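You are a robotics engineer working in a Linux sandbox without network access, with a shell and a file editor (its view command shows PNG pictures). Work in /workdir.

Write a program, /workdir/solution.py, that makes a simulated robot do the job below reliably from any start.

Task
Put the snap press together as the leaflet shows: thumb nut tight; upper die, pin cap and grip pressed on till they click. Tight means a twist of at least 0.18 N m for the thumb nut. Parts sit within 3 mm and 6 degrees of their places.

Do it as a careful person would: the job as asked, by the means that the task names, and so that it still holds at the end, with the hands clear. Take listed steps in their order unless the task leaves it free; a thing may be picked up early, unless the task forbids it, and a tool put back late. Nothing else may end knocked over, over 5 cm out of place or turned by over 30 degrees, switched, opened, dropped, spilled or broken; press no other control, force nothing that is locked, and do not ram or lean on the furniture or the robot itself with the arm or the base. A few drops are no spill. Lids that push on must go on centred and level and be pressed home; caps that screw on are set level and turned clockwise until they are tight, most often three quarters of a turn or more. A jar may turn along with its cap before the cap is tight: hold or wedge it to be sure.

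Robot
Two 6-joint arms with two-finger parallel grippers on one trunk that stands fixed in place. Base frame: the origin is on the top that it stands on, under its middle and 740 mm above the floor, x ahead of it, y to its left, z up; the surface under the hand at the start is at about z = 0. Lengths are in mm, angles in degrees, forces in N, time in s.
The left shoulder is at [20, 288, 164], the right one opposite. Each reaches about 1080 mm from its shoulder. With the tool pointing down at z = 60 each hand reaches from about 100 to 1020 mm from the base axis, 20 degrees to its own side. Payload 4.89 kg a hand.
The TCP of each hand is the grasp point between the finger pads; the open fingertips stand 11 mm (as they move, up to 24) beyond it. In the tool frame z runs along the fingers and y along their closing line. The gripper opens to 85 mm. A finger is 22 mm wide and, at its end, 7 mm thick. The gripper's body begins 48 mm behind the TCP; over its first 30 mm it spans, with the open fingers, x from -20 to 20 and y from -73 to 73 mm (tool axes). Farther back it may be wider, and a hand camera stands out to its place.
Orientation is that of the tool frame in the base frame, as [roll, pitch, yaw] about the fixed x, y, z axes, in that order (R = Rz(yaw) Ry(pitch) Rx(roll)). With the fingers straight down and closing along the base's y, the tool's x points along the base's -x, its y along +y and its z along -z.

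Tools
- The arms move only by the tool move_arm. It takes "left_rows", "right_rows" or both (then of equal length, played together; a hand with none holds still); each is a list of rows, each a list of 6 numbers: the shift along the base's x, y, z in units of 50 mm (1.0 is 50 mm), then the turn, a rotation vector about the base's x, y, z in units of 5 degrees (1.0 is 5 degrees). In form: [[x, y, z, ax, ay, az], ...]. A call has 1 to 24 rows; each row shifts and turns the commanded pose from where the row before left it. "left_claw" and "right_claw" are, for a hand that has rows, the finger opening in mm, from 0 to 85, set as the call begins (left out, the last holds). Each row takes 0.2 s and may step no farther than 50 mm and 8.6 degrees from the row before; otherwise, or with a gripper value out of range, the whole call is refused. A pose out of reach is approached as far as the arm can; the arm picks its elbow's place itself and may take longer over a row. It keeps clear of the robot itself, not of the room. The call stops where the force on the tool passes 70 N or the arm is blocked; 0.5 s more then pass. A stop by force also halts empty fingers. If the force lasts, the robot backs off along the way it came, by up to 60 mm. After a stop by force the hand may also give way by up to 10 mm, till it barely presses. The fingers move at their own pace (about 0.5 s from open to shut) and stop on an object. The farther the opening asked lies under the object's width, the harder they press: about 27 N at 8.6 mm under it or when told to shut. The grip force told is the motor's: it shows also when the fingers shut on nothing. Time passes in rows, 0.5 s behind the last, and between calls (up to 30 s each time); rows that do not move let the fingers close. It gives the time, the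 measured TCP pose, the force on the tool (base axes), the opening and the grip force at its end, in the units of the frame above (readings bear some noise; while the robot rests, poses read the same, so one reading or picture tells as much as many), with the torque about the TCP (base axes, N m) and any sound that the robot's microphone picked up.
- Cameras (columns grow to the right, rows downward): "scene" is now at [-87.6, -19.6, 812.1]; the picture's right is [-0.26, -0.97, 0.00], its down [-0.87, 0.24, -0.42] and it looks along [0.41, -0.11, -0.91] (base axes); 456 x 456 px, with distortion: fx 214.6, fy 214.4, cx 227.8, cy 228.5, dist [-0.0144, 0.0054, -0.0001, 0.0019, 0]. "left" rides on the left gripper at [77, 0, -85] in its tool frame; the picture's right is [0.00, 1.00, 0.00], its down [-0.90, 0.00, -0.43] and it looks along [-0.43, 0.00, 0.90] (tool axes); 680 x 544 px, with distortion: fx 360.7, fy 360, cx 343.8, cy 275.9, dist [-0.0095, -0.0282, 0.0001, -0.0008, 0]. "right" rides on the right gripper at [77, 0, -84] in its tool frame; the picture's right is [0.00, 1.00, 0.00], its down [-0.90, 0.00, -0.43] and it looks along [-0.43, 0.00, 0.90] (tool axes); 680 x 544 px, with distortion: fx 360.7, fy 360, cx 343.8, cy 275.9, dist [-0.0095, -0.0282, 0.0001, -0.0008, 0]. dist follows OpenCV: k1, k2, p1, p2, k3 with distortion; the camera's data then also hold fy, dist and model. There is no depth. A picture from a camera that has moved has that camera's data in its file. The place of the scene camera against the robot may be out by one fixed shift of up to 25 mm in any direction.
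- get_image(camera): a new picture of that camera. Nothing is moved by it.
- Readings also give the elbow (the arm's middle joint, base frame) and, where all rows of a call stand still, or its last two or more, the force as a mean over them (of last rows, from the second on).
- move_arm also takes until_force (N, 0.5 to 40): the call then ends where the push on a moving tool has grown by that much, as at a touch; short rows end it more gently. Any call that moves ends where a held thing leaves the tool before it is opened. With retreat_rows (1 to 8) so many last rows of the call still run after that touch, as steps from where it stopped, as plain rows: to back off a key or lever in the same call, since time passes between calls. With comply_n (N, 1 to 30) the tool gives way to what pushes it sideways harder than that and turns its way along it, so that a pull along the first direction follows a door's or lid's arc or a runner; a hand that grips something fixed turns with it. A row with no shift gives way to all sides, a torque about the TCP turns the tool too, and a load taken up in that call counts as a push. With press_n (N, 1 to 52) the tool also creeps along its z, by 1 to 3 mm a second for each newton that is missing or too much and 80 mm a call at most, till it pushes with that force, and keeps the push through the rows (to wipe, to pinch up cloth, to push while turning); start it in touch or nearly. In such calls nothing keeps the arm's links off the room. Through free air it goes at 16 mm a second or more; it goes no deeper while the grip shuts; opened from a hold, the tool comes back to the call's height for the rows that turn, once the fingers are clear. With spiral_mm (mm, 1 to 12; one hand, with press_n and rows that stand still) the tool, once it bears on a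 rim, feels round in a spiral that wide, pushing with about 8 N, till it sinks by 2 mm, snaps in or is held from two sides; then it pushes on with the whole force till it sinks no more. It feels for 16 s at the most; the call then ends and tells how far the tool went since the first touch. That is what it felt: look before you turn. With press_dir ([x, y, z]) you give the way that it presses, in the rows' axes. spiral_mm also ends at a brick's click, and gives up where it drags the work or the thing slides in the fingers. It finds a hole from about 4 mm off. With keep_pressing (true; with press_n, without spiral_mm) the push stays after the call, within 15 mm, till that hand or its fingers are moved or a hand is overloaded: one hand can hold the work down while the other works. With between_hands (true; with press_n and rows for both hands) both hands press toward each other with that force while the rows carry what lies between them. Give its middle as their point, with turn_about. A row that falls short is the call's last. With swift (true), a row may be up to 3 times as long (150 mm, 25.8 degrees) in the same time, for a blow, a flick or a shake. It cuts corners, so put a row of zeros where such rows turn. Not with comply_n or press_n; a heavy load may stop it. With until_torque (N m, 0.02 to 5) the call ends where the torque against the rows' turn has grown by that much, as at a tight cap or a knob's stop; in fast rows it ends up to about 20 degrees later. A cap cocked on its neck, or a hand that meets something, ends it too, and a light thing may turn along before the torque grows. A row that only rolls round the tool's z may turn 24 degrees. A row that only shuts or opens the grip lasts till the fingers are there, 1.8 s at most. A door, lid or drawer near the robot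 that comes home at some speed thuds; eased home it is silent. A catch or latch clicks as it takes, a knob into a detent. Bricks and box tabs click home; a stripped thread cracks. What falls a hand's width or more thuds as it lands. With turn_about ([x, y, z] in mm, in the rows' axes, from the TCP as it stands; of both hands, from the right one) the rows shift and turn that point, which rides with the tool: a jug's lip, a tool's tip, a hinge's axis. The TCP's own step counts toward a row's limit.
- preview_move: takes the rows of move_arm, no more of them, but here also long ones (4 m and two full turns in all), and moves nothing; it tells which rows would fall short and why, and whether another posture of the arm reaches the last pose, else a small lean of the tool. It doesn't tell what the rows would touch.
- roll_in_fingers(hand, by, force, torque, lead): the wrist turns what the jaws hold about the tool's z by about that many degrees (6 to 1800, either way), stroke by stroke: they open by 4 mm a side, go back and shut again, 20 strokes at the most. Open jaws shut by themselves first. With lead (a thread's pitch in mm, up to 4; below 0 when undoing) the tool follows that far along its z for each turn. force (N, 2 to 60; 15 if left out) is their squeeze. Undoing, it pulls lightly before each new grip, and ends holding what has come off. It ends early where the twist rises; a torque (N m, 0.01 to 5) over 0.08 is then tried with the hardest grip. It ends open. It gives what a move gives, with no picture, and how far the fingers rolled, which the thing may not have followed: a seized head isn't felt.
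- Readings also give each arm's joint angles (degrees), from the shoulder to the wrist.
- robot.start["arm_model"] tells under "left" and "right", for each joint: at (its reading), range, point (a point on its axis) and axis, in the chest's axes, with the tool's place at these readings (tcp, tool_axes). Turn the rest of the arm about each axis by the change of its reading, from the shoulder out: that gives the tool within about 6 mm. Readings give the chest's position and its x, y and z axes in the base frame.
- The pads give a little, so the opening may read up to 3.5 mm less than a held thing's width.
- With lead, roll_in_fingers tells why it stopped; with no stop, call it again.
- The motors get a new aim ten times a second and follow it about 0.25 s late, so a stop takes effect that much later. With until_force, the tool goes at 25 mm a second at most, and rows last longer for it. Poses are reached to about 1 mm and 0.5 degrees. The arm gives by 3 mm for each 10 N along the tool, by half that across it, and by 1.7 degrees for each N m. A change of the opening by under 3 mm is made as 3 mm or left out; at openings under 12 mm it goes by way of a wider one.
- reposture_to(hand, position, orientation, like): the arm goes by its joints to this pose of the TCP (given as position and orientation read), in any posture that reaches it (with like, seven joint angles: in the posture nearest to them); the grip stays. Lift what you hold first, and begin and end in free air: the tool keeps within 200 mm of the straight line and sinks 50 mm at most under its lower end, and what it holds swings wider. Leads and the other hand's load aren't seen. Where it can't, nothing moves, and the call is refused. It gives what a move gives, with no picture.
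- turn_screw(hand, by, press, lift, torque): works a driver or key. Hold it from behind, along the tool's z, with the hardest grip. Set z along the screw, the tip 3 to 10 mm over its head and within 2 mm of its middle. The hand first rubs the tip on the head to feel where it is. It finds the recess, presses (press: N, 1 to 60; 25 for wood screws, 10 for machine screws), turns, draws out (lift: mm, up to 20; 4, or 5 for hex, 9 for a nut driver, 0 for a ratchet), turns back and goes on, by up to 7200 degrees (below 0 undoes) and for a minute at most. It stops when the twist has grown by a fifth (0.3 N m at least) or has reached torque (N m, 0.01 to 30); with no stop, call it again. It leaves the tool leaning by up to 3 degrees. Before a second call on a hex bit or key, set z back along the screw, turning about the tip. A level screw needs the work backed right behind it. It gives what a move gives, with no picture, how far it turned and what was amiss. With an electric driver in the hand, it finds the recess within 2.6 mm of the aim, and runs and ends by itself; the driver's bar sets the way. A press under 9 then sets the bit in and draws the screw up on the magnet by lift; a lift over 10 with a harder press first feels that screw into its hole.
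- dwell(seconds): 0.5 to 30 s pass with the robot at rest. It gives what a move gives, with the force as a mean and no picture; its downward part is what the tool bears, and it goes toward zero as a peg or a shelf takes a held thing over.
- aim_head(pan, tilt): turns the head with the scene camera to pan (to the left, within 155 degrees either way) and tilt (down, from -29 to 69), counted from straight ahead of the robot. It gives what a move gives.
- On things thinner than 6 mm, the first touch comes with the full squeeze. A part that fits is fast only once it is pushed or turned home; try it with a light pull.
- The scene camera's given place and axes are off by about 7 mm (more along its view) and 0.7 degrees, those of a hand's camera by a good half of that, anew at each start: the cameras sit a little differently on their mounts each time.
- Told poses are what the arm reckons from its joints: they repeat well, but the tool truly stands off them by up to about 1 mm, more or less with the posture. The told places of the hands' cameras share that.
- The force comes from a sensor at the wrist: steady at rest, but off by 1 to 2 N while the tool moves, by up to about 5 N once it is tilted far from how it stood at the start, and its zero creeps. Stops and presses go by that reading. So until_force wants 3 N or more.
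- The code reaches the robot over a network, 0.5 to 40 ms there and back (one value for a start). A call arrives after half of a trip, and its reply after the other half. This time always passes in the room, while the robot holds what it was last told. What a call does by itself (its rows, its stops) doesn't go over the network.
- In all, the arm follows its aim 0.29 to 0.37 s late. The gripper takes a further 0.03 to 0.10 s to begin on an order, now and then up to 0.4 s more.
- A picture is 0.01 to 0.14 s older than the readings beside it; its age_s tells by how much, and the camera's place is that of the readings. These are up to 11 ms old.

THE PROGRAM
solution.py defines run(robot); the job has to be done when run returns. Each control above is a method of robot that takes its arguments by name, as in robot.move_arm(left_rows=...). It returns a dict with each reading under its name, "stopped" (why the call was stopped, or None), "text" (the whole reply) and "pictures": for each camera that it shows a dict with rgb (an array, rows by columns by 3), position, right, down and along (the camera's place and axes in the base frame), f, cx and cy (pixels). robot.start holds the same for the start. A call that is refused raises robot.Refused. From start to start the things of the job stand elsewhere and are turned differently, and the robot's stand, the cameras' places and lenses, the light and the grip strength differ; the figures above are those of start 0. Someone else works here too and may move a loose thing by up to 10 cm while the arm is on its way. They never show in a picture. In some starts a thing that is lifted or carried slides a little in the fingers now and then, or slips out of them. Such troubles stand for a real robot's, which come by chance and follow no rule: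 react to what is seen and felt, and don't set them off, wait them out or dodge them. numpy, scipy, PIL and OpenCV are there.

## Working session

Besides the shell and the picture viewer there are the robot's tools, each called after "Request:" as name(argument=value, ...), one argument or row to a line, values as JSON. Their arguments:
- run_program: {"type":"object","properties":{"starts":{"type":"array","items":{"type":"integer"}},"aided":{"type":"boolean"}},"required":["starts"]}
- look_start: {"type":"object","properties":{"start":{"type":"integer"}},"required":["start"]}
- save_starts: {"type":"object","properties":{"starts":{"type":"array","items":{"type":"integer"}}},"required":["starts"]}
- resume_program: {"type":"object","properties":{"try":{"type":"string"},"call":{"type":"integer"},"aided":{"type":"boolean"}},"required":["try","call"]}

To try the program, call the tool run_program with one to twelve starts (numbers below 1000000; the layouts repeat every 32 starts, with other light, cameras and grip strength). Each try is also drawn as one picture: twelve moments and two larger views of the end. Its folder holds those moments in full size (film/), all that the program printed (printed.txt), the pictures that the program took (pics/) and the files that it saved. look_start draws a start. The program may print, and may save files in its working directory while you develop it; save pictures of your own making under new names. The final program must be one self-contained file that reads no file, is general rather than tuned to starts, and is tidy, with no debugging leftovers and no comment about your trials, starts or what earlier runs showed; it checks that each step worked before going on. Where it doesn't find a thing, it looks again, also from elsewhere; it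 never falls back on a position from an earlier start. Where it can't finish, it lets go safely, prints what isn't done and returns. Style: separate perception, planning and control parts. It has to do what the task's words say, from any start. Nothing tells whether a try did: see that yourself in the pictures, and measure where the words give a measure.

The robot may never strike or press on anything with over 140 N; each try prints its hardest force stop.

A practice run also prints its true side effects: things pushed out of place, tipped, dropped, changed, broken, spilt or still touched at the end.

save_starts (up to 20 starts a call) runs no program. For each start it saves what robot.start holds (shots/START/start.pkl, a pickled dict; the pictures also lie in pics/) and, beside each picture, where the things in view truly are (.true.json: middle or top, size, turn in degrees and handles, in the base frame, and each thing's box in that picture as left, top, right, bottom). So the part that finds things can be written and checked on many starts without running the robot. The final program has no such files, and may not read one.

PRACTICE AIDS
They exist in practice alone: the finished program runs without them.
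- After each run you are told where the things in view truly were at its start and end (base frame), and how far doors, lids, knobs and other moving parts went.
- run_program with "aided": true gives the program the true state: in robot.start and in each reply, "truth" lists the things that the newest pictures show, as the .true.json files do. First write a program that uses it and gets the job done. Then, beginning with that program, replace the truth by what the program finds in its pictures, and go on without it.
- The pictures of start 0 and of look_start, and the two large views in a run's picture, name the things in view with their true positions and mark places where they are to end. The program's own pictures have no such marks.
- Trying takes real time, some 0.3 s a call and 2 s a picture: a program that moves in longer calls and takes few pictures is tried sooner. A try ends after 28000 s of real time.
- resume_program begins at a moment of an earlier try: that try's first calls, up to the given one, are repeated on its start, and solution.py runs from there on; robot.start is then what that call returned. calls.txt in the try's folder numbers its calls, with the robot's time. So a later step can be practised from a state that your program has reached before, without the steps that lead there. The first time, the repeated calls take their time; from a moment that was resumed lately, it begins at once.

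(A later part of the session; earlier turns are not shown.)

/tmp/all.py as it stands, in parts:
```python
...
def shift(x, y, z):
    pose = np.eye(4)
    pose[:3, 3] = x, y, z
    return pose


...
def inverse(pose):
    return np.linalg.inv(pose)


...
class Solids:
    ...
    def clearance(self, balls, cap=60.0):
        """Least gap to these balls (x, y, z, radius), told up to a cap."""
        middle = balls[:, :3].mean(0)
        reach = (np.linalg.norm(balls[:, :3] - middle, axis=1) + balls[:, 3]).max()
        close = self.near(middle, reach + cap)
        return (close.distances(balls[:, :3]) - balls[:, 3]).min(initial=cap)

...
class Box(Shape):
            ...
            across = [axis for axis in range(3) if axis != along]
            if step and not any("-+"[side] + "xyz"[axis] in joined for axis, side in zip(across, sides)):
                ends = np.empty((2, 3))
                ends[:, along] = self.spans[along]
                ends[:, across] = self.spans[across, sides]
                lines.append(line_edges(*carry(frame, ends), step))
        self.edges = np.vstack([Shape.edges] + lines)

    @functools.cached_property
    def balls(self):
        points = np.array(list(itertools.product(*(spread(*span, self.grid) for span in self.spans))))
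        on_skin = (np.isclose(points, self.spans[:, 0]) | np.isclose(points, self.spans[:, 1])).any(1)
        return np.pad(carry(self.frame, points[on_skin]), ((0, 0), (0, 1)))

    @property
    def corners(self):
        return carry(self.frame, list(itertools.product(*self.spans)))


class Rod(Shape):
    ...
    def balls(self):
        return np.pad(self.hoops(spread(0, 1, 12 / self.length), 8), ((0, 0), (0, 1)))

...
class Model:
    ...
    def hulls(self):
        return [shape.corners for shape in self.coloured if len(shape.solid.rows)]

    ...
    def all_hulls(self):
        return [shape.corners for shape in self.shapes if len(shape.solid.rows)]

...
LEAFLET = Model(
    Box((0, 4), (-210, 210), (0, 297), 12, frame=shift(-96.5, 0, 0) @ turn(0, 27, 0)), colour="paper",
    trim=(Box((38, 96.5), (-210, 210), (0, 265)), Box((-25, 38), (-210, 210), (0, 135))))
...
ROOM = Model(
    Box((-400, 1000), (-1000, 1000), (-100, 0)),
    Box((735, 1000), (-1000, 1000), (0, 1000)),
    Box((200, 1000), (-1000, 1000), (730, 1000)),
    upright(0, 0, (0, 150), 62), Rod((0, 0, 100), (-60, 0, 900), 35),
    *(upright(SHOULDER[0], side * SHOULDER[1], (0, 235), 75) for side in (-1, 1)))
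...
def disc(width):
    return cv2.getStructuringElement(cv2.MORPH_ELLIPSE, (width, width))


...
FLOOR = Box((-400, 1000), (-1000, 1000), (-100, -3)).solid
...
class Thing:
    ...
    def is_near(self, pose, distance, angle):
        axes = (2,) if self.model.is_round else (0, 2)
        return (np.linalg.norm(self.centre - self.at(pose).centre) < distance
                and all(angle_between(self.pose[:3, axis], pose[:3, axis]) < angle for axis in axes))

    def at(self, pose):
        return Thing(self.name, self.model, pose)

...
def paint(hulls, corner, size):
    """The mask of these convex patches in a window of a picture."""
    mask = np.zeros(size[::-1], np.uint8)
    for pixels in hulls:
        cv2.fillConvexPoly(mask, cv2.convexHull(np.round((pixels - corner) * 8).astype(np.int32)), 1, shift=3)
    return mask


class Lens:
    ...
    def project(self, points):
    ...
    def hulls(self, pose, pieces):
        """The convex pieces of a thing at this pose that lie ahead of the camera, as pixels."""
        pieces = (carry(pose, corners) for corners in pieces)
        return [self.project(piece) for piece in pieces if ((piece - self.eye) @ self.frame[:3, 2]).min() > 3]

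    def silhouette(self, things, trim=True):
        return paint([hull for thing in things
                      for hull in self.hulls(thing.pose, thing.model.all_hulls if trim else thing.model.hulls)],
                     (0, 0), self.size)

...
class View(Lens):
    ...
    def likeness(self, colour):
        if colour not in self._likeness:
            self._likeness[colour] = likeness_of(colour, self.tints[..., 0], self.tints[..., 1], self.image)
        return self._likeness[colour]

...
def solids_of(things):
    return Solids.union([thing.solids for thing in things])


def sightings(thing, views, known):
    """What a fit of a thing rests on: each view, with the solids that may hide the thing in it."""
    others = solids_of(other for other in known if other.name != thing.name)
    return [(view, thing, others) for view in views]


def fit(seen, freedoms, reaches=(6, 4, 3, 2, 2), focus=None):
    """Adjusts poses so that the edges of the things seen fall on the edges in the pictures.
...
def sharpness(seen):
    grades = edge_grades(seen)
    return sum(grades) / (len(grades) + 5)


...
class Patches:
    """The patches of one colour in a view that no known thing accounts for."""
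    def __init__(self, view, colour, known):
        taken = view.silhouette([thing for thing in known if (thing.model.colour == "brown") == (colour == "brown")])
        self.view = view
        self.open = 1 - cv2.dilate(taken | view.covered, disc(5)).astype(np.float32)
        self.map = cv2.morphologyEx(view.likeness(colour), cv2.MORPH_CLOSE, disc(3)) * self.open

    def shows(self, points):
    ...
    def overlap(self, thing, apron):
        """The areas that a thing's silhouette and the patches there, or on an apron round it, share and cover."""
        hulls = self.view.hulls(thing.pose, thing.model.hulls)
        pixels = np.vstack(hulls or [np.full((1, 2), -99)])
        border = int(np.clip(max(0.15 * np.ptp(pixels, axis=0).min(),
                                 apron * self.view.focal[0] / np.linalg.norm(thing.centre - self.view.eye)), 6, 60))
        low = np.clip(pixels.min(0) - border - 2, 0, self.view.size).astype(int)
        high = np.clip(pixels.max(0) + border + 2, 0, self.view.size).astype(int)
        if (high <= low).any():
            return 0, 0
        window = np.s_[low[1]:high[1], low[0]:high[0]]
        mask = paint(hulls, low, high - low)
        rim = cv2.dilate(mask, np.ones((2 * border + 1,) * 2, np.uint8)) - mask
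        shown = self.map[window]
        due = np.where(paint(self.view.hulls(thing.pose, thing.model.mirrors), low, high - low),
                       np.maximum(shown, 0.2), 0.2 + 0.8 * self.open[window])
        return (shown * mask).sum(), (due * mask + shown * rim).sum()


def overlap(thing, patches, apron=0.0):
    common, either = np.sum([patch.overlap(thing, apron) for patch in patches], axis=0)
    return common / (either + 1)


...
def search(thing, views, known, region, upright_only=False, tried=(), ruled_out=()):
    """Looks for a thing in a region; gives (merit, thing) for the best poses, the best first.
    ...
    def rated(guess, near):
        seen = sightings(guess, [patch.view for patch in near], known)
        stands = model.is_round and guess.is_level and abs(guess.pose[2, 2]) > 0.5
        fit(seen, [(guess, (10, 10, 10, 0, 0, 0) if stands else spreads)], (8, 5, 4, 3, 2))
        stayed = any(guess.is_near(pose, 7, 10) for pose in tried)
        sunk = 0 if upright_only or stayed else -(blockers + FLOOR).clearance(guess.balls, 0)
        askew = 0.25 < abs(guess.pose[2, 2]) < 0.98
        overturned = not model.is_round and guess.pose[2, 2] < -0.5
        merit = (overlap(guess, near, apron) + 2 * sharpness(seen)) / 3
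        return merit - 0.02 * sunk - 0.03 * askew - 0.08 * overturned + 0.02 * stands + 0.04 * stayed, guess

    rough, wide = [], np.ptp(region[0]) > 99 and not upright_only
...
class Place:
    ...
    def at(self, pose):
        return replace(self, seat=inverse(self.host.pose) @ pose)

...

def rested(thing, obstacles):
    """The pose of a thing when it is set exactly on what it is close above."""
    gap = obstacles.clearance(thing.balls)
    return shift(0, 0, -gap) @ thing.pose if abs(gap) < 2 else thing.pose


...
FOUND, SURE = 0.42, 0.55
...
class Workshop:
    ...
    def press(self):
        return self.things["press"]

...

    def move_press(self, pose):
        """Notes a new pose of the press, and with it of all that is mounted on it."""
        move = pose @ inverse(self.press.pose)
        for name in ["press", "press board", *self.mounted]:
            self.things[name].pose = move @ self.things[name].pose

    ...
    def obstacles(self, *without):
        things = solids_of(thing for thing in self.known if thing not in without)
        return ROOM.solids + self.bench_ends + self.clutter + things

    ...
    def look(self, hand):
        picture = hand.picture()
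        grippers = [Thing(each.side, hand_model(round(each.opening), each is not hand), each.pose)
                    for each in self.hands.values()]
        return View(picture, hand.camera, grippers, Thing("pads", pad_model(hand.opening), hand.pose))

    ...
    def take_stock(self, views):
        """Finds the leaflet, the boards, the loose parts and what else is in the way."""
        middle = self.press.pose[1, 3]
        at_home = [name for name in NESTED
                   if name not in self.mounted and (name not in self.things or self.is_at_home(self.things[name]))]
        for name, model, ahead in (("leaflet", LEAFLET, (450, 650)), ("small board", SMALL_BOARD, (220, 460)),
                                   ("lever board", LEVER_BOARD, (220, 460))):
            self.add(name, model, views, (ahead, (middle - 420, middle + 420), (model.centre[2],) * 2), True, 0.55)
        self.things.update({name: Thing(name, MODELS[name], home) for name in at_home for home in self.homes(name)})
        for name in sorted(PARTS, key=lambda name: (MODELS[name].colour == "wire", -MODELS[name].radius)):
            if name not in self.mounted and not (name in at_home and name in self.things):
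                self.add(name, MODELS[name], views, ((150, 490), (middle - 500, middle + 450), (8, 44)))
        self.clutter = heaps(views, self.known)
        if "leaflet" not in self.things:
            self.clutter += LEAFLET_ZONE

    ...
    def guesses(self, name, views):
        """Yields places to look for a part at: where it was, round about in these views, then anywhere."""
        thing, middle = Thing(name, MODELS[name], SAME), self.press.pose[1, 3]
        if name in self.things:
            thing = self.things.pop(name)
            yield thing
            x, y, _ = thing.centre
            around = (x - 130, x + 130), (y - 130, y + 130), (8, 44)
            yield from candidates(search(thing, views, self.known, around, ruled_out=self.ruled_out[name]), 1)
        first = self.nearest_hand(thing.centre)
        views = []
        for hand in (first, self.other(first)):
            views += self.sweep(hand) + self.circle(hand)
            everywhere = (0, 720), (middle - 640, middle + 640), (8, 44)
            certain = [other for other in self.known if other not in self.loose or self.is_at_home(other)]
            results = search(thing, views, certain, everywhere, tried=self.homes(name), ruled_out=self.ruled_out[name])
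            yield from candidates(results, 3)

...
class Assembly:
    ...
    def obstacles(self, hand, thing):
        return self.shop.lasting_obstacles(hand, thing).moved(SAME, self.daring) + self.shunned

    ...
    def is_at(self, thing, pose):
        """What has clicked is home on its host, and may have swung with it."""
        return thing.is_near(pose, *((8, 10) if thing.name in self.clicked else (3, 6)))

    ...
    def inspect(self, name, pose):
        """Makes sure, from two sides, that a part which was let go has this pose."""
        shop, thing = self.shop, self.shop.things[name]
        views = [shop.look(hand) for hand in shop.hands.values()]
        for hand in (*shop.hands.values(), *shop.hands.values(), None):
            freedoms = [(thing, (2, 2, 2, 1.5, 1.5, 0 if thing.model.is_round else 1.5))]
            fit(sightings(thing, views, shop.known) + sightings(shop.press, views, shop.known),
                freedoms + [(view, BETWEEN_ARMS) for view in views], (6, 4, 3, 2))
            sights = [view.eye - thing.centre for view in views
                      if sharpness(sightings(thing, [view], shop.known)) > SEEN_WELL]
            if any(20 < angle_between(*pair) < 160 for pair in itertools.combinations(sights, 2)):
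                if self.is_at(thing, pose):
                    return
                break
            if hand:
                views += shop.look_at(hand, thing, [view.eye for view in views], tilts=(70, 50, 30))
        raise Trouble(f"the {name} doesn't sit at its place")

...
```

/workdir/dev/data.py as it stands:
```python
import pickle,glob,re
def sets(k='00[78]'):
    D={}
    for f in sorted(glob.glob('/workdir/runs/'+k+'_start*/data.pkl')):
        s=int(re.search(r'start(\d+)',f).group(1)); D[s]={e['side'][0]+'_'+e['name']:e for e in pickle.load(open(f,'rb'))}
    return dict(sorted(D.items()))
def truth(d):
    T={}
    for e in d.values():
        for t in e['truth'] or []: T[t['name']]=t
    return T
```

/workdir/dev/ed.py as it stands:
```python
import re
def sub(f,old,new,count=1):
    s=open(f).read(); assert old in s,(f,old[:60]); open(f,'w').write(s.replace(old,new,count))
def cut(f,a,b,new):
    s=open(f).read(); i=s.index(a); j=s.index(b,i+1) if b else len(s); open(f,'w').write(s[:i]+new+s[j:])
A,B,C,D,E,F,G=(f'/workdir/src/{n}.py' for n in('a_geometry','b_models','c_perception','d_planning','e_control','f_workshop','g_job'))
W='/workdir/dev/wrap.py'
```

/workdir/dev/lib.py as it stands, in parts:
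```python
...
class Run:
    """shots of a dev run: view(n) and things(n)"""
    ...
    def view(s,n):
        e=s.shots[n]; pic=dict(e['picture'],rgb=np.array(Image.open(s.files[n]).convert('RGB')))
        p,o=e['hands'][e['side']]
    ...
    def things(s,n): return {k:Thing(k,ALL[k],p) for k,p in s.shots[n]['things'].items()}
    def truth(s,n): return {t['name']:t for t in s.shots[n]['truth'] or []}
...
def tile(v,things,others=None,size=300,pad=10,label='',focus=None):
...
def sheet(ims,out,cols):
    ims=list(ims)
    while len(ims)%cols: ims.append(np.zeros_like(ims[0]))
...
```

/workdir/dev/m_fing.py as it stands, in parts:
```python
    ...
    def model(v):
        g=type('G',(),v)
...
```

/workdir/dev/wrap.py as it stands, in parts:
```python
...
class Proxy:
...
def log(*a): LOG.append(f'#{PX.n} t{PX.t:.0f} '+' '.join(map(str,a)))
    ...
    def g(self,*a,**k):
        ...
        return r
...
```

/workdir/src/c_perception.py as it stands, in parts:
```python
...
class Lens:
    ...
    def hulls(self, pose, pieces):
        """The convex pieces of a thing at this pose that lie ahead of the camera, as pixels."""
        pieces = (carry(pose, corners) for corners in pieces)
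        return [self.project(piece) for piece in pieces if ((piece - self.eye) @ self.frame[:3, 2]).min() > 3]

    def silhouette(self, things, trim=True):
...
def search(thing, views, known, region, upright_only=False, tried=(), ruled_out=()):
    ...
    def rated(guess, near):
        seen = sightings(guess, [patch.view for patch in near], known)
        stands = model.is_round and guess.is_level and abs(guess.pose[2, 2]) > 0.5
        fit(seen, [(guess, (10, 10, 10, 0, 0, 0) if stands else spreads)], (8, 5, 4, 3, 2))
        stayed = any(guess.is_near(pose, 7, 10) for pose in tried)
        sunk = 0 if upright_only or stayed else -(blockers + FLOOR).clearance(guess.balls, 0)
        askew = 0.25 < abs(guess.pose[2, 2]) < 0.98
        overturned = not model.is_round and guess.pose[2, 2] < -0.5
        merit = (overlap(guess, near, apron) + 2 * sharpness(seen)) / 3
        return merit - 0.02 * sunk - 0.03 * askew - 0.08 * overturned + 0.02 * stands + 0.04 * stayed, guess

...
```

```bash
cd /workdir && export OMP_NUM_THREADS=1; cat > /tmp/e3.py <<'EOF'
exec(open('/workdir/dev/ed.py').read())
sub(C,'''        taken = view.silhouette([thing for thing in known if (thing.model.colour == "brown") == (colour == "brown")])
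        self.view = view
        self.open = 1 - cv2.dilate(taken | view.covered, disc(5)).astype(np.float32)
        self.map = cv2.morphologyEx(view.likeness(colour), cv2.MORPH_CLOSE, disc(3)) * self.open
''','''        def beside(taken):
            return 1 - cv2.dilate(taken | view.covered, disc(5)).astype(np.float32)

        known = [thing for thing in known if (thing.model.colour == "brown") == (colour == "brown")]
        unlike = ("green",) if colour in ("brass", "red", "grey") else ()
        alike = [hull for thing in known for hull in view.hulls(
            thing.pose, thing.model.trim_hulls if thing.model.colour in unlike else thing.model.all_hulls)]
        self.view, self.open = view, beside(view.silhouette(known))
        self.map = (cv2.morphologyEx(view.likeness(colour), cv2.MORPH_CLOSE, disc(3))
                    * beside(paint(alike, (0, 0), view.size)))
''')
sub(C,'''        due = np.where(paint(self.view.hulls(thing.pose, thing.model.mirrors), low, high - low),
                       np.maximum(shown, 0.2), 0.2 + 0.8 * self.open[window])
''','''        mirrors = paint(self.view.hulls(thing.pose, thing.model.mirrors), low, high - low)
        due = np.maximum(shown, 0.2 + 0.8 * self.open[window] * (1 - mirrors))
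''')
sub(A,'''    @functools.cached_property
    def centre(self):''','''    @functools.cached_property
    def trim_hulls(self):
        return self.all_hulls[len(self.hulls):]

    @functools.cached_property
    def centre(self):''')
sub(G,'''        shop, thing = self.shop, self.shop.things[name]
        views = [shop.look(hand) for hand in shop.hands.values()]
        for hand in (*shop.hands.values(), *shop.hands.values(), None):
            freedoms = [(thing, (2, 2, 2, 1.5, 1.5, 0 if thing.model.is_round else 1.5))]
            fit(sightings(thing, views, shop.known) + sightings(shop.press, views, shop.known),
''','''        shop, thing, press = self.shop, self.shop.things[name], self.shop.press.at(self.shop.press.pose)
        views = [shop.look(hand) for hand in shop.hands.values()]
        for hand in (*shop.hands.values(), *shop.hands.values(), None):
            freedoms = [(thing, (2, 2, 2, 1.5, 1.5, 0 if thing.model.is_round else 1.5)), (press, (2, 2, 0, 0, 0, 1))]
            fit(sightings(thing, views, shop.known) + sightings(press, views, shop.known),
''')
sub(G,'''                if self.is_at(thing, pose):
                    return
                break
''','''                if not self.is_at(thing, press.pose @ inverse(shop.press.pose) @ pose):
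                    break
                shop.move_press(press.pose, but=name)
                return
''')
sub(F,'''    def move_press(self, pose):
        """Notes a new pose of the press, and with it of all that is mounted on it."""
        move = pose @ inverse(self.press.pose)
        for name in ["press", "press board", *self.mounted]:
''','''    def move_press(self, pose, but=None):
        """Notes a new pose of the press, and with it of all that is mounted on it."""
        move = pose @ inverse(self.press.pose)
        for name in {"press", "press board", *self.mounted} - {but}:
''')
sub(F,'''(model.centre[2],) * 2), True, 0.55)''','''(model.centre[2],) * 2), True,
                     SURE if model is LEAFLET else FOUND)''')
sub(F,'''            thing = self.things.pop(name)
            yield thing
''','''            thing = self.things.pop(name)
            thing.pose = landed(thing, self.obstacles())
            yield thing
''')
sub(D,'''def rested(thing, obstacles):''','''def landed(thing, obstacles):
    """The pose of a thing when it has come straight down on what is under it."""
    pose = thing.pose
    while (gap := obstacles.clearance(thing.at(pose).balls)) > 5:
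        pose = shift(0, 0, -gap) @ pose
    return pose


def rested(thing, obstacles):''')
sub(C,'''        sunk = 0 if upright_only or stayed else -(blockers + FLOOR).clearance(guess.balls, 0)
''','''        gap = 0 if upright_only or stayed else (blockers + FLOOR).clearance(guess.balls)
        sunk, afloat = max(-gap, 0), max(min(gap - 8, guess.balls[:, 2].min() - 30), 0)
''')
sub(C,'''        return merit - 0.02 * sunk - 0.03 * askew - 0.08 * overturned + 0.02 * stands + 0.04 * stayed, guess
''','''        merit += 0.02 * stands + 0.04 * stayed
        return merit - 0.02 * sunk - 0.005 * afloat - 0.03 * askew - 0.08 * overturned, guess
''')
EOF
python3 /tmp/e3.py
cat > /tmp/t89.py <<'EOF'
exec(open('/workdir/dev/lib.py').read())
def res(run,ns,name,c,k=6,out=None):
    R=Run(run); V=[R.view(n) for n in ns]; K=R.things(ns[-1]); g=K.pop(name)
    region=[(m-r,m+r) for m,r in zip(c or g.centre,(20,20,12))]
    rs=search(g,V,list(K.values()),region,tried=[g.pose])
    print(run,ns,R.truth(ns[-1]).get(name,{}).get('centre'))
    P=[Patches(v,g.model.colour,list(K.values())) for v in V]; seen=[]
    for m,t in rs:
        if not any(t.is_near(o.pose,2,5) for o in seen):
            seen.append(t); print(f'  {m:.2f}',t.centre,t.pose[:3,2],t.pose[:3,0],f'ov {overlap(t,P,25*(g.model.colour=="grey")):.2f} sh {sharpness(sightings(t,V,list(K.values()))):.2f} gap {(solids_of(K.values())+ROOM.solids).clearance(t.balls):.1f}')
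            if len(seen)>=k: break
    if out: sheet([tile(v,[t],solids_of(K.values()),size=400) for t in seen[:4] for v in V],out,4)
if __name__=='__main__':
    res('045_start137',[358,362],'lower die',None,3)
    res('045_start137',[367,372],'lower die',None,3)
    res('045_start130',[160,165],'edge guide',None,10,'/tmp/a.png')
EOF
python3 -c "
exec(open('/workdir/dev/lib.py').read()); print(list(Run('045_start137').shots))"; python3 /tmp/t89.py
```

```text
[6, 10, 16, 20, 24, 28, 34, 38, 42, 46, 50, 54, 58, 63, 67, 77, 81, 85, 91, 93, 97, 101, 106, 112, 125, 130, 135, 141, 143, 290, 292, 297, 302, 306, 311, 315, 324, 329, 334, 344, 346, 353, 357, 362, 367, 372, 376, 380, 385, 389, 401, 405, 409, 415, 417, 422, 427, 432, 438, 448, 452, 456, 464, 466, 472, 477, 482, 485, 494, 498, 502, 509, 511, 516, 521, 528, 534, 551, 555, 561, 566, 578, 583, 590, 610, 612, 617, 622, 626, 632, 638, 649, 654, 658, 669, 671, 676, 682, 687, 691, 704, 708, 713, 721, 723, 729, 734, 739, 744, 759, 763, 767, 786, 788, 793, 798, 802, 807, 810, 819, 823, 828, 847, 849]Traceback (most recent call last):
  File "/tmp/t89.py", line 14, in <module>
    res('045_start137',[358,362],'lower die',None,3)
    ~~~^^^^^^^^^^^^^^^^^^^^^^^^^^^^^^^^^^^^^^^^^^^^^
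  File "/tmp/t89.py", line 3, in res
    R=Run(run); V=[R.view(n) for n in ns]; K=R.things(ns[-1]); g=K.pop(name)
                   ~~~~~~^^^
  File "<string>", line 30, in view
KeyError: 358
```

```bash
cd /workdir && export OMP_NUM_THREADS=1; sed -i 's/358,362/357,362/' /tmp/t89.py; python3 /tmp/t89.py
```

```text
045_start137 [357, 362] [326.0, -155.0, 44.0]
  0.44 [ 324.65 -155.96   43.27] [-0.03  0.01  1.  ] [ 0.78 -0.62  0.03] ov 0.13 sh 0.54 gap -2.7
  0.19 [ 312.71 -131.62   23.31] [-0.77 -0.62 -0.16] [ 0.12  0.1  -0.99] ov 0.18 sh 0.26 gap -5.2
  0.16 [ 312.96 -134.84   21.05] [-0.99  0.12  0.05] [0.07 0.14 0.99] ov 0.17 sh 0.24 gap -5.9
045_start137 [367, 372] [326.0, -155.0, 44.0]
  0.49 [ 324.62 -156.17   42.97] [-0. -0.  1.] [ 1. -0.  0.] ov 0.13 sh 0.58 gap -2.2
  0.23 [ 314.99 -140.83   24.58] [-0.12  0.2   0.97] [0.99 0.01 0.12] ov 0.17 sh 0.39 gap -5.9
  0.22 [ 296.86 -121.91   13.44] [-0.73 -0.68 -0.06] [ 0.07  0.02 -1.  ] ov 0.22 sh 0.36 gap -7.8
045_start130 [160, 165] [460.0, -335.0, 7.0]
  0.44 [ 465.18 -335.15   13.46] [ 0.72 -0.08  0.69] [-0.11 -0.99  0.  ] ov 0.42 sh 0.43 gap 0.8
  0.40 [ 465.24 -335.36   15.72] [ 0.73 -0.06  0.68] [-0.11 -0.99  0.03] ov 0.41 sh 0.38 gap 0.7
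  0.36 [ 465.47 -335.22   12.96] [-0.7   0.08 -0.71] [ 0.11  0.99 -0.  ] ov 0.35 sh 0.53 gap -0.0
  0.36 [ 465.2  -335.19   13.25] [ 0.71 -0.08  0.7 ] [ 0.11  0.99 -0.  ] ov 0.29 sh 0.43 gap 0.6
  0.31 [ 465.39 -335.19   15.19] [-0.72  0.06 -0.69] [ 0.11  0.99 -0.03] ov 0.35 sh 0.46 gap -0.0
  0.31 [ 465.45 -335.22   16.58] [ 0.73 -0.04  0.69] [ 0.11  0.99 -0.05] ov 0.28 sh 0.37 gap 0.1
  0.31 [ 465.01 -335.31   14.08] [ 0.91 -0.1   0.4 ] [-0.11 -0.99  0.01] ov 0.41 sh 0.30 gap -1.5
  0.26 [ 464.9  -335.33   13.85] [-0.91  0.1  -0.4 ] [-0.11 -0.99  0.01] ov 0.47 sh 0.34 gap -7.5
  0.26 [ 464.09 -335.32   16.3 ] [-0.78  0.1   0.61] [ 0.1   0.99 -0.03] ov 0.41 sh 0.23 gap 0.9
  0.26 [ 466.73 -335.28   12.76] [-0.82  0.09 -0.56] [ 0.11  0.99 -0.01] ov 0.38 sh 0.36 gap -1.5
```

View /tmp/a.png

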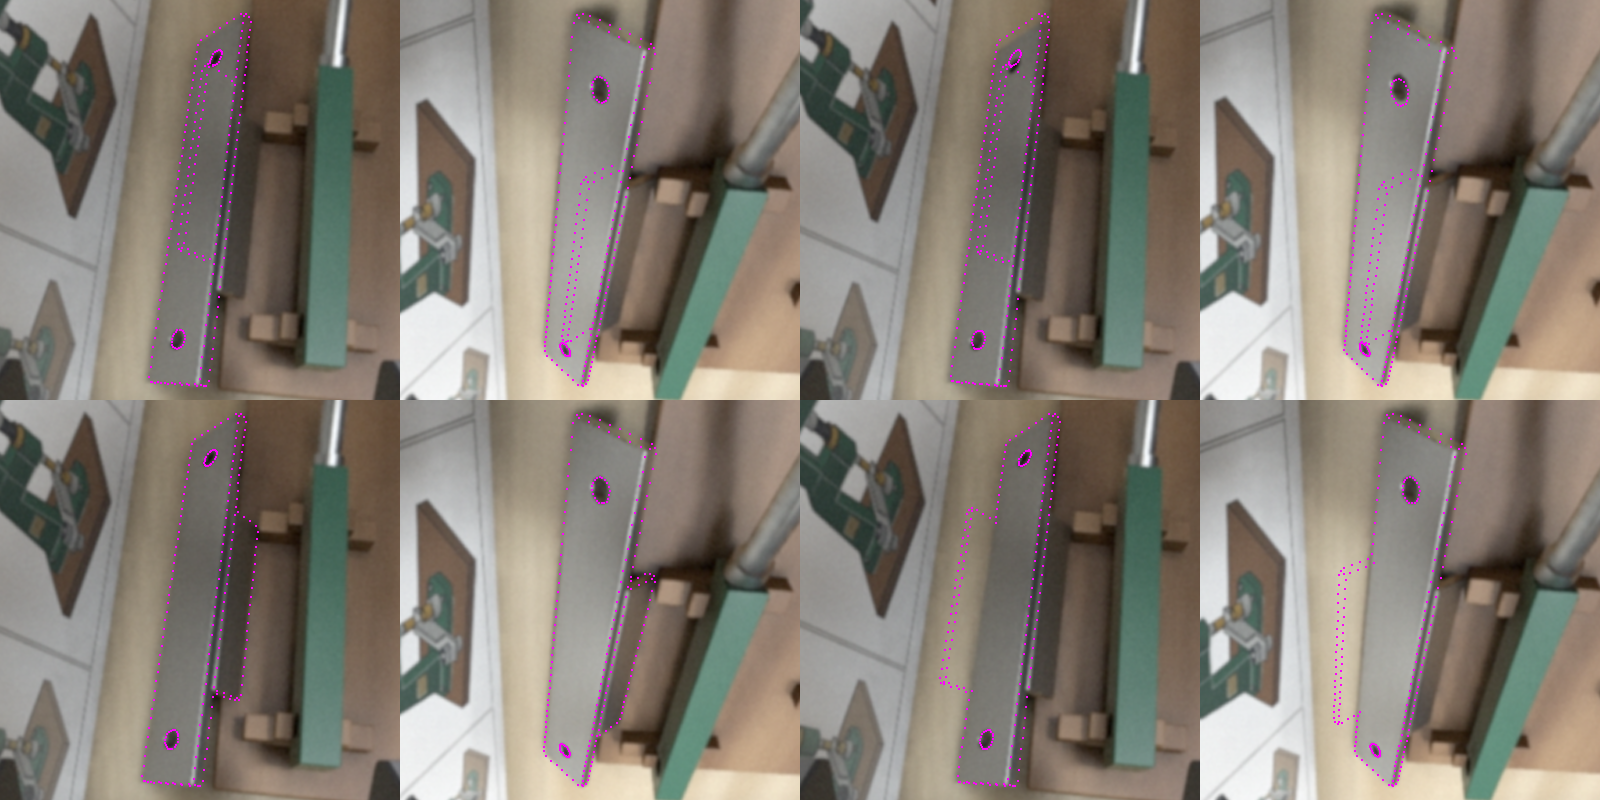

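```bash
cd /workdir && export OMP_NUM_THREADS=1; cat > /tmp/t90.py <<'EOF'
exec(open('/workdir/dev/lib.py').read())
import multiprocessing as mp
def one(run):
    try: R=Run(run)
    except Exception: return
    L=open(R.dir+'/log.txt').read()
    for name in ('edge guide','press lever'):
      for n in re.findall(r'#(\d+) t\d+ +search \S+ '+name,L)[1:3]:
        n=int(n); ns=[k for k in R.shots if k<=n][-2:]
        K=R.things(n)
        if name not in K or n-ns[0]>8 or 'state survey' in ''.join(l for l in L.splitlines() if l.startswith(f'#{n} ')): continue
        g=K.pop(name); V=[R.view(k) for k in ns]
        if np.linalg.norm(V[0].eye-g.centre)>300: continue
        rs=search(g,V,list(K.values()),[(m-r,m+r) for m,r in zip(g.centre,(20,20,12))],tried=[g.pose])
        P=[Patches(v,g.model.colour,list(K.values())) for v in V]
        def d(m,t): return f'{m:.2f} ov {overlap(t,P,25*(g.model.colour=="grey")):.2f} sh {sharpness(sightings(t,V,list(K.values()))):.2f} z{t.pose[2,2]:.2f}'
        up=next((r for r in rs if r[1].pose[2,2]>-.5),None); dn=next((r for r in rs if r[1].pose[2,2]<-.5),None)
        print(run,n,name,R.truth(n).get(name,{}).get('tilt'),'UP',up and d(*up),'DN',dn and d(dn[0]+.08,dn[1]),flush=True)
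runs=[os.path.basename(d) for d in sorted(glob.glob('/workdir/runs/04[045]_*'))]
with mp.Pool(2) as p: p.map(one,runs,1)
EOF
timeout 570 python3 /tmp/t90.py
```

```text
040_start67 46 edge guide 25 UP 0.37 ov 0.49 sh 0.30 z0.96 DN 0.22 ov 0.48 sh 0.24 z-0.89
040_start64 47 edge guide 38 UP 0.70 ov 0.80 sh 0.63 z0.78 DN 0.53 ov 0.65 sh 0.52 z-0.78
040_start67 52 edge guide 25 UP 0.37 ov 0.49 sh 0.30 z0.96 DN 0.23 ov 0.49 sh 0.25 z-0.90
040_start64 59 edge guide 38 UP 0.62 ov 0.81 sh 0.52 z0.76 DN 0.50 ov 0.66 sh 0.51 z-0.76
040_start68 46 edge guide 9 UP 0.79 ov 0.90 sh 0.68 z0.99 DN 0.69 ov 0.86 sh 0.67 z-0.99
040_start70 46 edge guide 0 UP 0.72 ov 0.86 sh 0.59 z1.00 DN 0.69 ov 0.86 sh 0.60 z-1.00
040_start75 46 edge guide 31 UP 0.66 ov 0.80 sh 0.64 z0.86 DN 0.45 ov 0.73 sh 0.36 z-0.96
040_start76 46 edge guide 37 UP 0.80 ov 0.82 sh 0.77 z0.78 DN 0.68 ov 0.73 sh 0.76 z-0.79
040_start75 73 edge guide 90 UP 0.80 ov 0.90 sh 0.75 z-0.03 DN 0.32 ov 0.45 sh 0.30 z-0.60
040_start76 58 edge guide 37 UP 0.76 ov 0.86 sh 0.70 z0.80 DN 0.61 ov 0.71 sh 0.67 z-0.79
040_start82 46 edge guide 10 UP 0.74 ov 0.83 sh 0.68 z0.98 DN 0.56 ov 0.76 sh 0.55 z-0.94
040_start82 521 press lever 65 UP 0.10 ov 0.00 sh 0.09 z1.00 DN 0.08 ov 0.00 sh 0.12 z-1.00
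040_start85 47 edge guide 0 UP 0.69 ov 0.88 sh 0.53 z1.00 DN 0.66 ov 0.85 sh 0.56 z-1.00
040_start87 46 edge guide 0 UP 0.76 ov 0.90 sh 0.63 z1.00 DN 0.71 ov 0.87 sh 0.62 z-1.00
040_start87 677 press lever 65 UP 0.55 ov 0.62 sh 0.40 z1.00 DN 0.40 ov 0.44 sh 0.38 z-0.98
040_start92 46 edge guide 0 UP 0.75 ov 0.92 sh 0.61 z1.00 DN 0.72 ov 0.92 sh 0.63 z-1.00
040_start87 684 press lever 65 UP 0.57 ov 0.63 sh 0.50 z1.00 DN 0.47 ov 0.63 sh 0.44 z-0.99
040_start94 46 edge guide 9 UP 0.79 ov 0.92 sh 0.67 z0.99 DN 0.63 ov 0.86 sh 0.62 z-0.99
040_start95 46 edge guide 9 UP 0.85 ov 0.94 sh 0.74 z0.99 DN 0.69 ov 0.91 sh 0.74 z-0.99
044_start102 62 edge guide 0 UP 0.76 ov 0.87 sh 0.64 z1.00 DN 0.70 ov 0.87 sh 0.62 z-1.00
044_start103 62 edge guide 0 UP 0.74 ov 0.91 sh 0.60 z1.00 DN 0.70 ov 0.90 sh 0.59 z-1.00
044_start107 62 edge guide 31 UP 0.70 ov 0.87 sh 0.65 z0.86 DN 0.58 ov 0.78 sh 0.48 z-0.99
044_start103 85 edge guide 0 UP 0.80 ov 0.94 sh 0.67 z1.00 DN 0.76 ov 0.90 sh 0.68 z-1.00
044_start107 91 edge guide 90 UP 0.74 ov 0.80 sh 0.71 z-0.04 DN 0.28 ov 0.46 sh 0.23 z-0.78
044_start108 62 edge guide 37 UP 0.73 ov 0.81 sh 0.67 z0.79 DN 0.55 ov 0.71 sh 0.60 z-0.80
044_start109 62 edge guide 0 UP 0.73 ov 0.91 sh 0.59 z1.00 DN 0.71 ov 0.91 sh 0.60 z-1.00
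044_start114 62 edge guide 10 UP 0.78 ov 0.78 sh 0.71 z0.99 DN 0.56 ov 0.72 sh 0.70 z-0.98
044_start109 85 edge guide 0 UP 0.86 ov 0.94 sh 0.76 z1.00 DN 0.80 ov 0.93 sh 0.73 z-1.00
044_start117 58 edge guide 0 UP 0.69 ov 0.90 sh 0.53 z1.00 DN 0.66 ov 0.87 sh 0.55 z-1.00
044_start119 62 edge guide 0 UP 0.80 ov 0.91 sh 0.68 z1.00 DN 0.75 ov 0.86 sh 0.69 z-1.00
044_start124 62 edge guide 0 UP 0.76 ov 0.94 sh 0.67 z1.00 DN 0.80 ov 0.92 sh 0.68 z-1.00
044_start127 62 edge guide 9 UP 0.80 ov 0.93 sh 0.67 z0.99 DN 0.68 ov 0.91 sh 0.68 z-0.98
044_start124 78 edge guide 0 UP 0.81 ov 0.95 sh 0.74 z1.00 DN 0.81 ov 0.93 sh 0.69 z-1.00
044_start99 62 edge guide 25 UP 0.42 ov 0.51 sh 0.31 z0.99 DN 0.18 ov 0.50 sh 0.39 z-0.98
045_start128 58 edge guide 38 UP 0.60 ov 0.83 sh 0.53 z0.77 DN 0.51 ov 0.72 sh 0.40 z-0.99
044_start99 70 edge guide 25 UP 0.42 ov 0.51 sh 0.32 z0.99 DN 0.17 ov 0.50 sh 0.40 z-0.98
045_start128 88 edge guide 90 UP 0.50 ov 0.66 sh 0.46 z0.27 DN 0.41 ov 0.56 sh 0.38 z-0.52
045_start128 152 press lever 65 UP 0.04 ov 0.00 sh 0.00 z0.99 DN 0.00 ov 0.00 sh 0.00 z-0.99
045_start130 62 edge guide 0 UP 0.71 ov 0.82 sh 0.60 z1.00 DN 0.69 ov 0.80 sh 0.64 z-1.00
045_start130 94 edge guide 133 UP 0.37 ov 0.46 sh 0.32 z-0.12 DN -0.11 ov 0.16 sh 0.18 z-0.86
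045_start131 62 edge guide 25 UP 0.40 ov 0.53 sh 0.32 z0.98 DN 0.26 ov 0.50 sh 0.23 z-0.80
045_start132 62 edge guide 9 UP 0.78 ov 0.92 sh 0.66 z0.99 DN 0.69 ov 0.86 sh 0.66 z-0.99
045_start131 70 edge guide 25 UP 0.39 ov 0.53 sh 0.31 z0.97 DN 0.15 ov 0.49 sh 0.13 z-0.97
045_start136 62 edge guide 0 UP 0.81 ov 0.88 sh 0.72 z1.00 DN 0.72 ov 0.83 sh 0.66 z-1.00
045_start137 58 edge guide 0 UP 0.81 ov 0.92 sh 0.69 z1.00 DN 0.73 ov 0.88 sh 0.65 z-1.00
045_start142 62 edge guide 0 UP 0.78 ov 0.88 sh 0.68 z1.00 DN 0.69 ov 0.82 sh 0.63 z-1.00
045_start138 62 edge guide 0 UP 0.77 ov 0.89 sh 0.64 z1.00 DN 0.68 ov 0.84 sh 0.60 z-1.00
045_start157 62 edge guide 0 UP 0.76 ov 0.91 sh 0.62 z1.00 DN 0.72 ov 0.91 sh 0.62 z-1.00
045_start145 62 edge guide 0 UP 0.77 ov 0.89 sh 0.65 z1.00 DN 0.72 ov 0.84 sh 0.66 z-1.00
045_start158 62 edge guide 9 UP 0.77 ov 0.80 sh 0.70 z0.99 DN 0.65 ov 0.75 sh 0.69 z-0.99
```

```bash
cd /workdir && export OMP_NUM_THREADS=1; cat > /tmp/t91.py <<'EOF'
exec(open('/workdir/dev/lib.py').read())
ims=[]
for run,ns,name in (('045_start130',[160,165],'edge guide'),('045_start137',[362],'lower die')):
    R=Run(run)
    for n in ns:
        v=R.view(n); K=R.things(n); g=K.pop(name); P=Patches(v,g.model.colour,list(K.values()))
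        im=(255*np.clip(v.image,0,1)**.75).astype(np.uint8)
        m=np.dstack([P.map*255,P.map*255,(1-P.open)*160]).astype(np.uint8)
        ims+=[im,m]
sheet(ims,'/tmp/a.png',2)
EOF
python3 /tmp/t91.py
```

```text
(no output)
```

View /tmp/a.png

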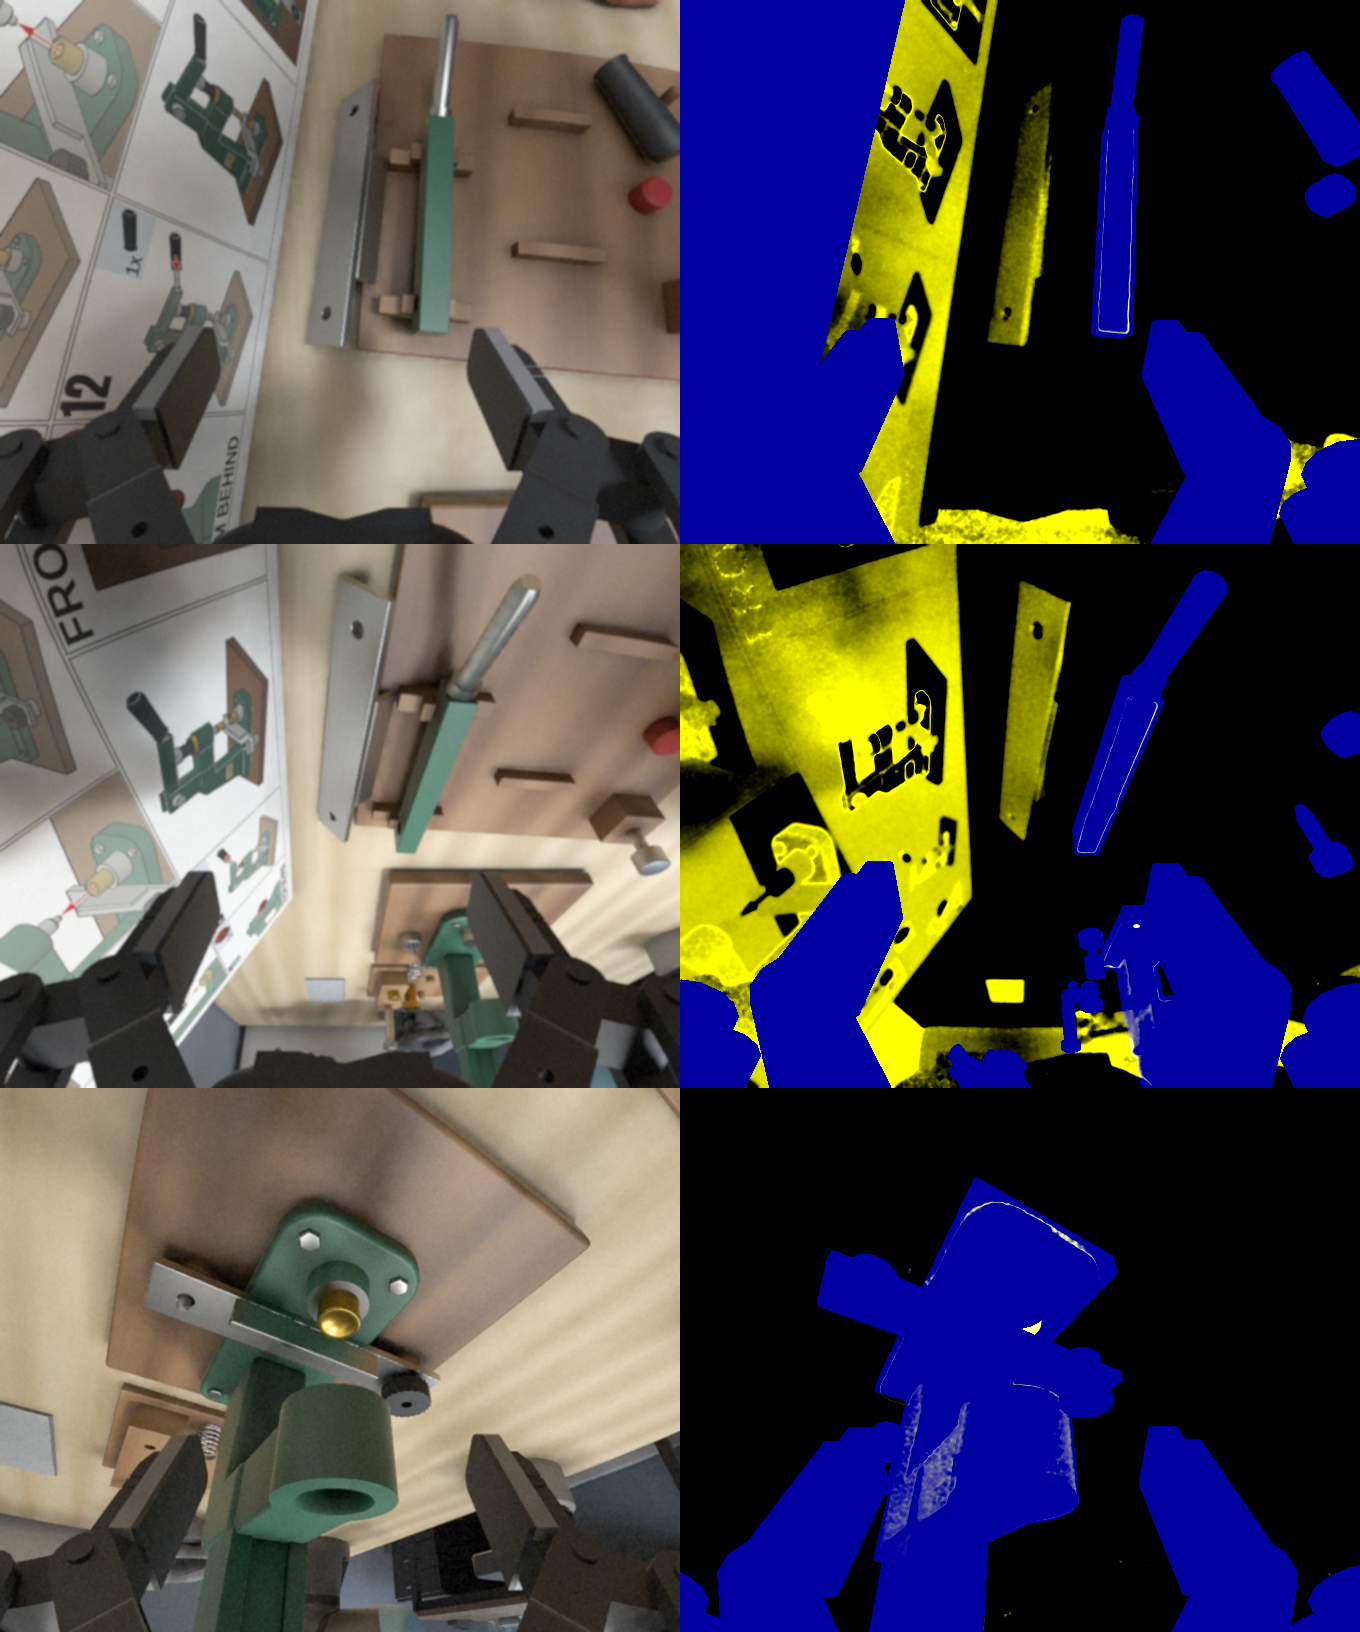

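```bash
cd /workdir && export OMP_NUM_THREADS=1; cat > /tmp/e4.py <<'EOF'
exec(open('/workdir/dev/ed.py').read())
sub(C,'''        unlike = ("green",) if colour in ("brass", "red", "grey") else ()
        alike = [hull for thing in known for hull in view.hulls(
            thing.pose, thing.model.trim_hulls if thing.model.colour in unlike else thing.model.all_hulls)]
''','''        alike = [hull for thing in known for hull in view.hulls(thing.pose, thing.model.hulls_like(colour))]
''')
sub(A,'''    @functools.cached_property
    def trim_hulls(self):
        return self.all_hulls[len(self.hulls):]
''','''    def hulls_like(self, colour):
        """The pieces that may be mistaken for a thing of this colour."""
        if colour in ("brass", "red") and self.colour not in (colour, "paper"):
            return []
        return self.all_hulls[len(self.hulls):] if (colour, self.colour) == ("grey", "green") else self.all_hulls
''')
sub(C,'''        """The convex pieces of a thing at this pose that lie ahead of the camera, as pixels."""
        pieces = (carry(pose, corners) for corners in pieces)
        return [self.project(piece) for piece in pieces if ((piece - self.eye) @ self.frame[:3, 2]).min() > 3]
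''','''        """The convex pieces of a thing at this pose, as far as they lie ahead of the camera, as pixels."""
        found = []
        for corners in (carry(pose, piece) for piece in pieces):
            depths = (corners - self.eye)[:, None] @ self.frame[:3, 2] - 25
            ahead = depths[:, 0] > 0
            if ahead.all():
                found.append(self.project(corners))
            elif ahead.any():
                shares = depths[ahead, None] / (depths[ahead, None] - depths[~ahead])
                cuts = corners[ahead, None] + shares * (corners[~ahead] - corners[ahead, None])
                found.append(self.project(np.vstack([corners[ahead], *cuts])))
        return found
''')
sub(C,'guess.pose[2, 2] < -0.5','guess.pose[2, 2] < -0.95')
EOF
python3 /tmp/e4.py; python3 /tmp/t91.py; python3 /tmp/t89.py
```

```text
045_start137 [357, 362] [326.0, -155.0, 44.0]
  0.74 [ 324.55 -155.91   43.35] [-0. -0.  1.] [ 1. -0.  0.] ov 0.96 sh 0.54 gap -2.6
  0.53 [ 324.87 -156.13   42.23] [-0.28  0.05  0.96] [-0.96  0.01 -0.28] ov 0.89 sh 0.41 gap -3.6
  0.50 [ 328.92 -157.21   49.11] [-0.97  0.21 -0.06] [-0.01  0.24  0.97] ov 0.89 sh 0.32 gap -3.8
045_start137 [367, 372] [326.0, -155.0, 44.0]
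  0.76 [ 324.62 -156.17   42.97] [-0. -0.  1.] [ 1. -0.  0.] ov 0.95 sh 0.58 gap -2.2
  0.67 [ 324.45 -155.84   42.8 ] [ 0.08 -0.1   0.99] [ 0.5  -0.86 -0.13] ov 0.94 sh 0.48 gap -2.7
  0.64 [ 324.58 -156.14   54.37] [-0.01 -0.07 -1.  ] [-1.    0.    0.01] ov 0.95 sh 0.48 gap -0.7
045_start130 [160, 165] [460.0, -335.0, 7.0]
  0.45 [ 465.47 -335.22   12.96] [-0.7   0.08 -0.71] [ 0.11  0.99 -0.  ] ov 0.38 sh 0.53 gap -0.0
  0.45 [ 465.18 -335.15   13.46] [ 0.72 -0.08  0.69] [-0.11 -0.99  0.  ] ov 0.47 sh 0.43 gap 0.8
  0.42 [ 465.24 -335.36   15.72] [ 0.73 -0.06  0.68] [-0.11 -0.99  0.03] ov 0.46 sh 0.38 gap 0.7
  0.41 [ 465.39 -335.19   15.19] [-0.72  0.06 -0.69] [ 0.11  0.99 -0.03] ov 0.39 sh 0.46 gap -0.0
  0.39 [ 465.2  -335.19   13.25] [ 0.71 -0.08  0.7 ] [ 0.11  0.99 -0.  ] ov 0.38 sh 0.43 gap 0.6
  0.35 [ 466.73 -335.28   12.76] [-0.82  0.09 -0.56] [ 0.11  0.99 -0.01] ov 0.42 sh 0.36 gap -1.5
  0.34 [ 465.45 -335.22   16.58] [ 0.73 -0.04  0.69] [ 0.11  0.99 -0.05] ov 0.38 sh 0.37 gap 0.1
  0.33 [ 465.01 -335.31   14.08] [ 0.91 -0.1   0.4 ] [-0.11 -0.99  0.01] ov 0.48 sh 0.30 gap -1.5
  0.33 [ 465.18 -335.11   13.35] [-0.72  0.08 -0.69] [-0.11 -0.99  0.  ] ov 0.45 sh 0.53 gap -10.1
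  0.31 [ 465.26 -335.32   15.78] [-0.73  0.06 -0.68] [-0.11 -0.99  0.03] ov 0.45 sh 0.46 gap -8.7
```

```bash
cd /workdir && export OMP_NUM_THREADS=1; python3 /tmp/t91.py
```

```text
(no output)
```

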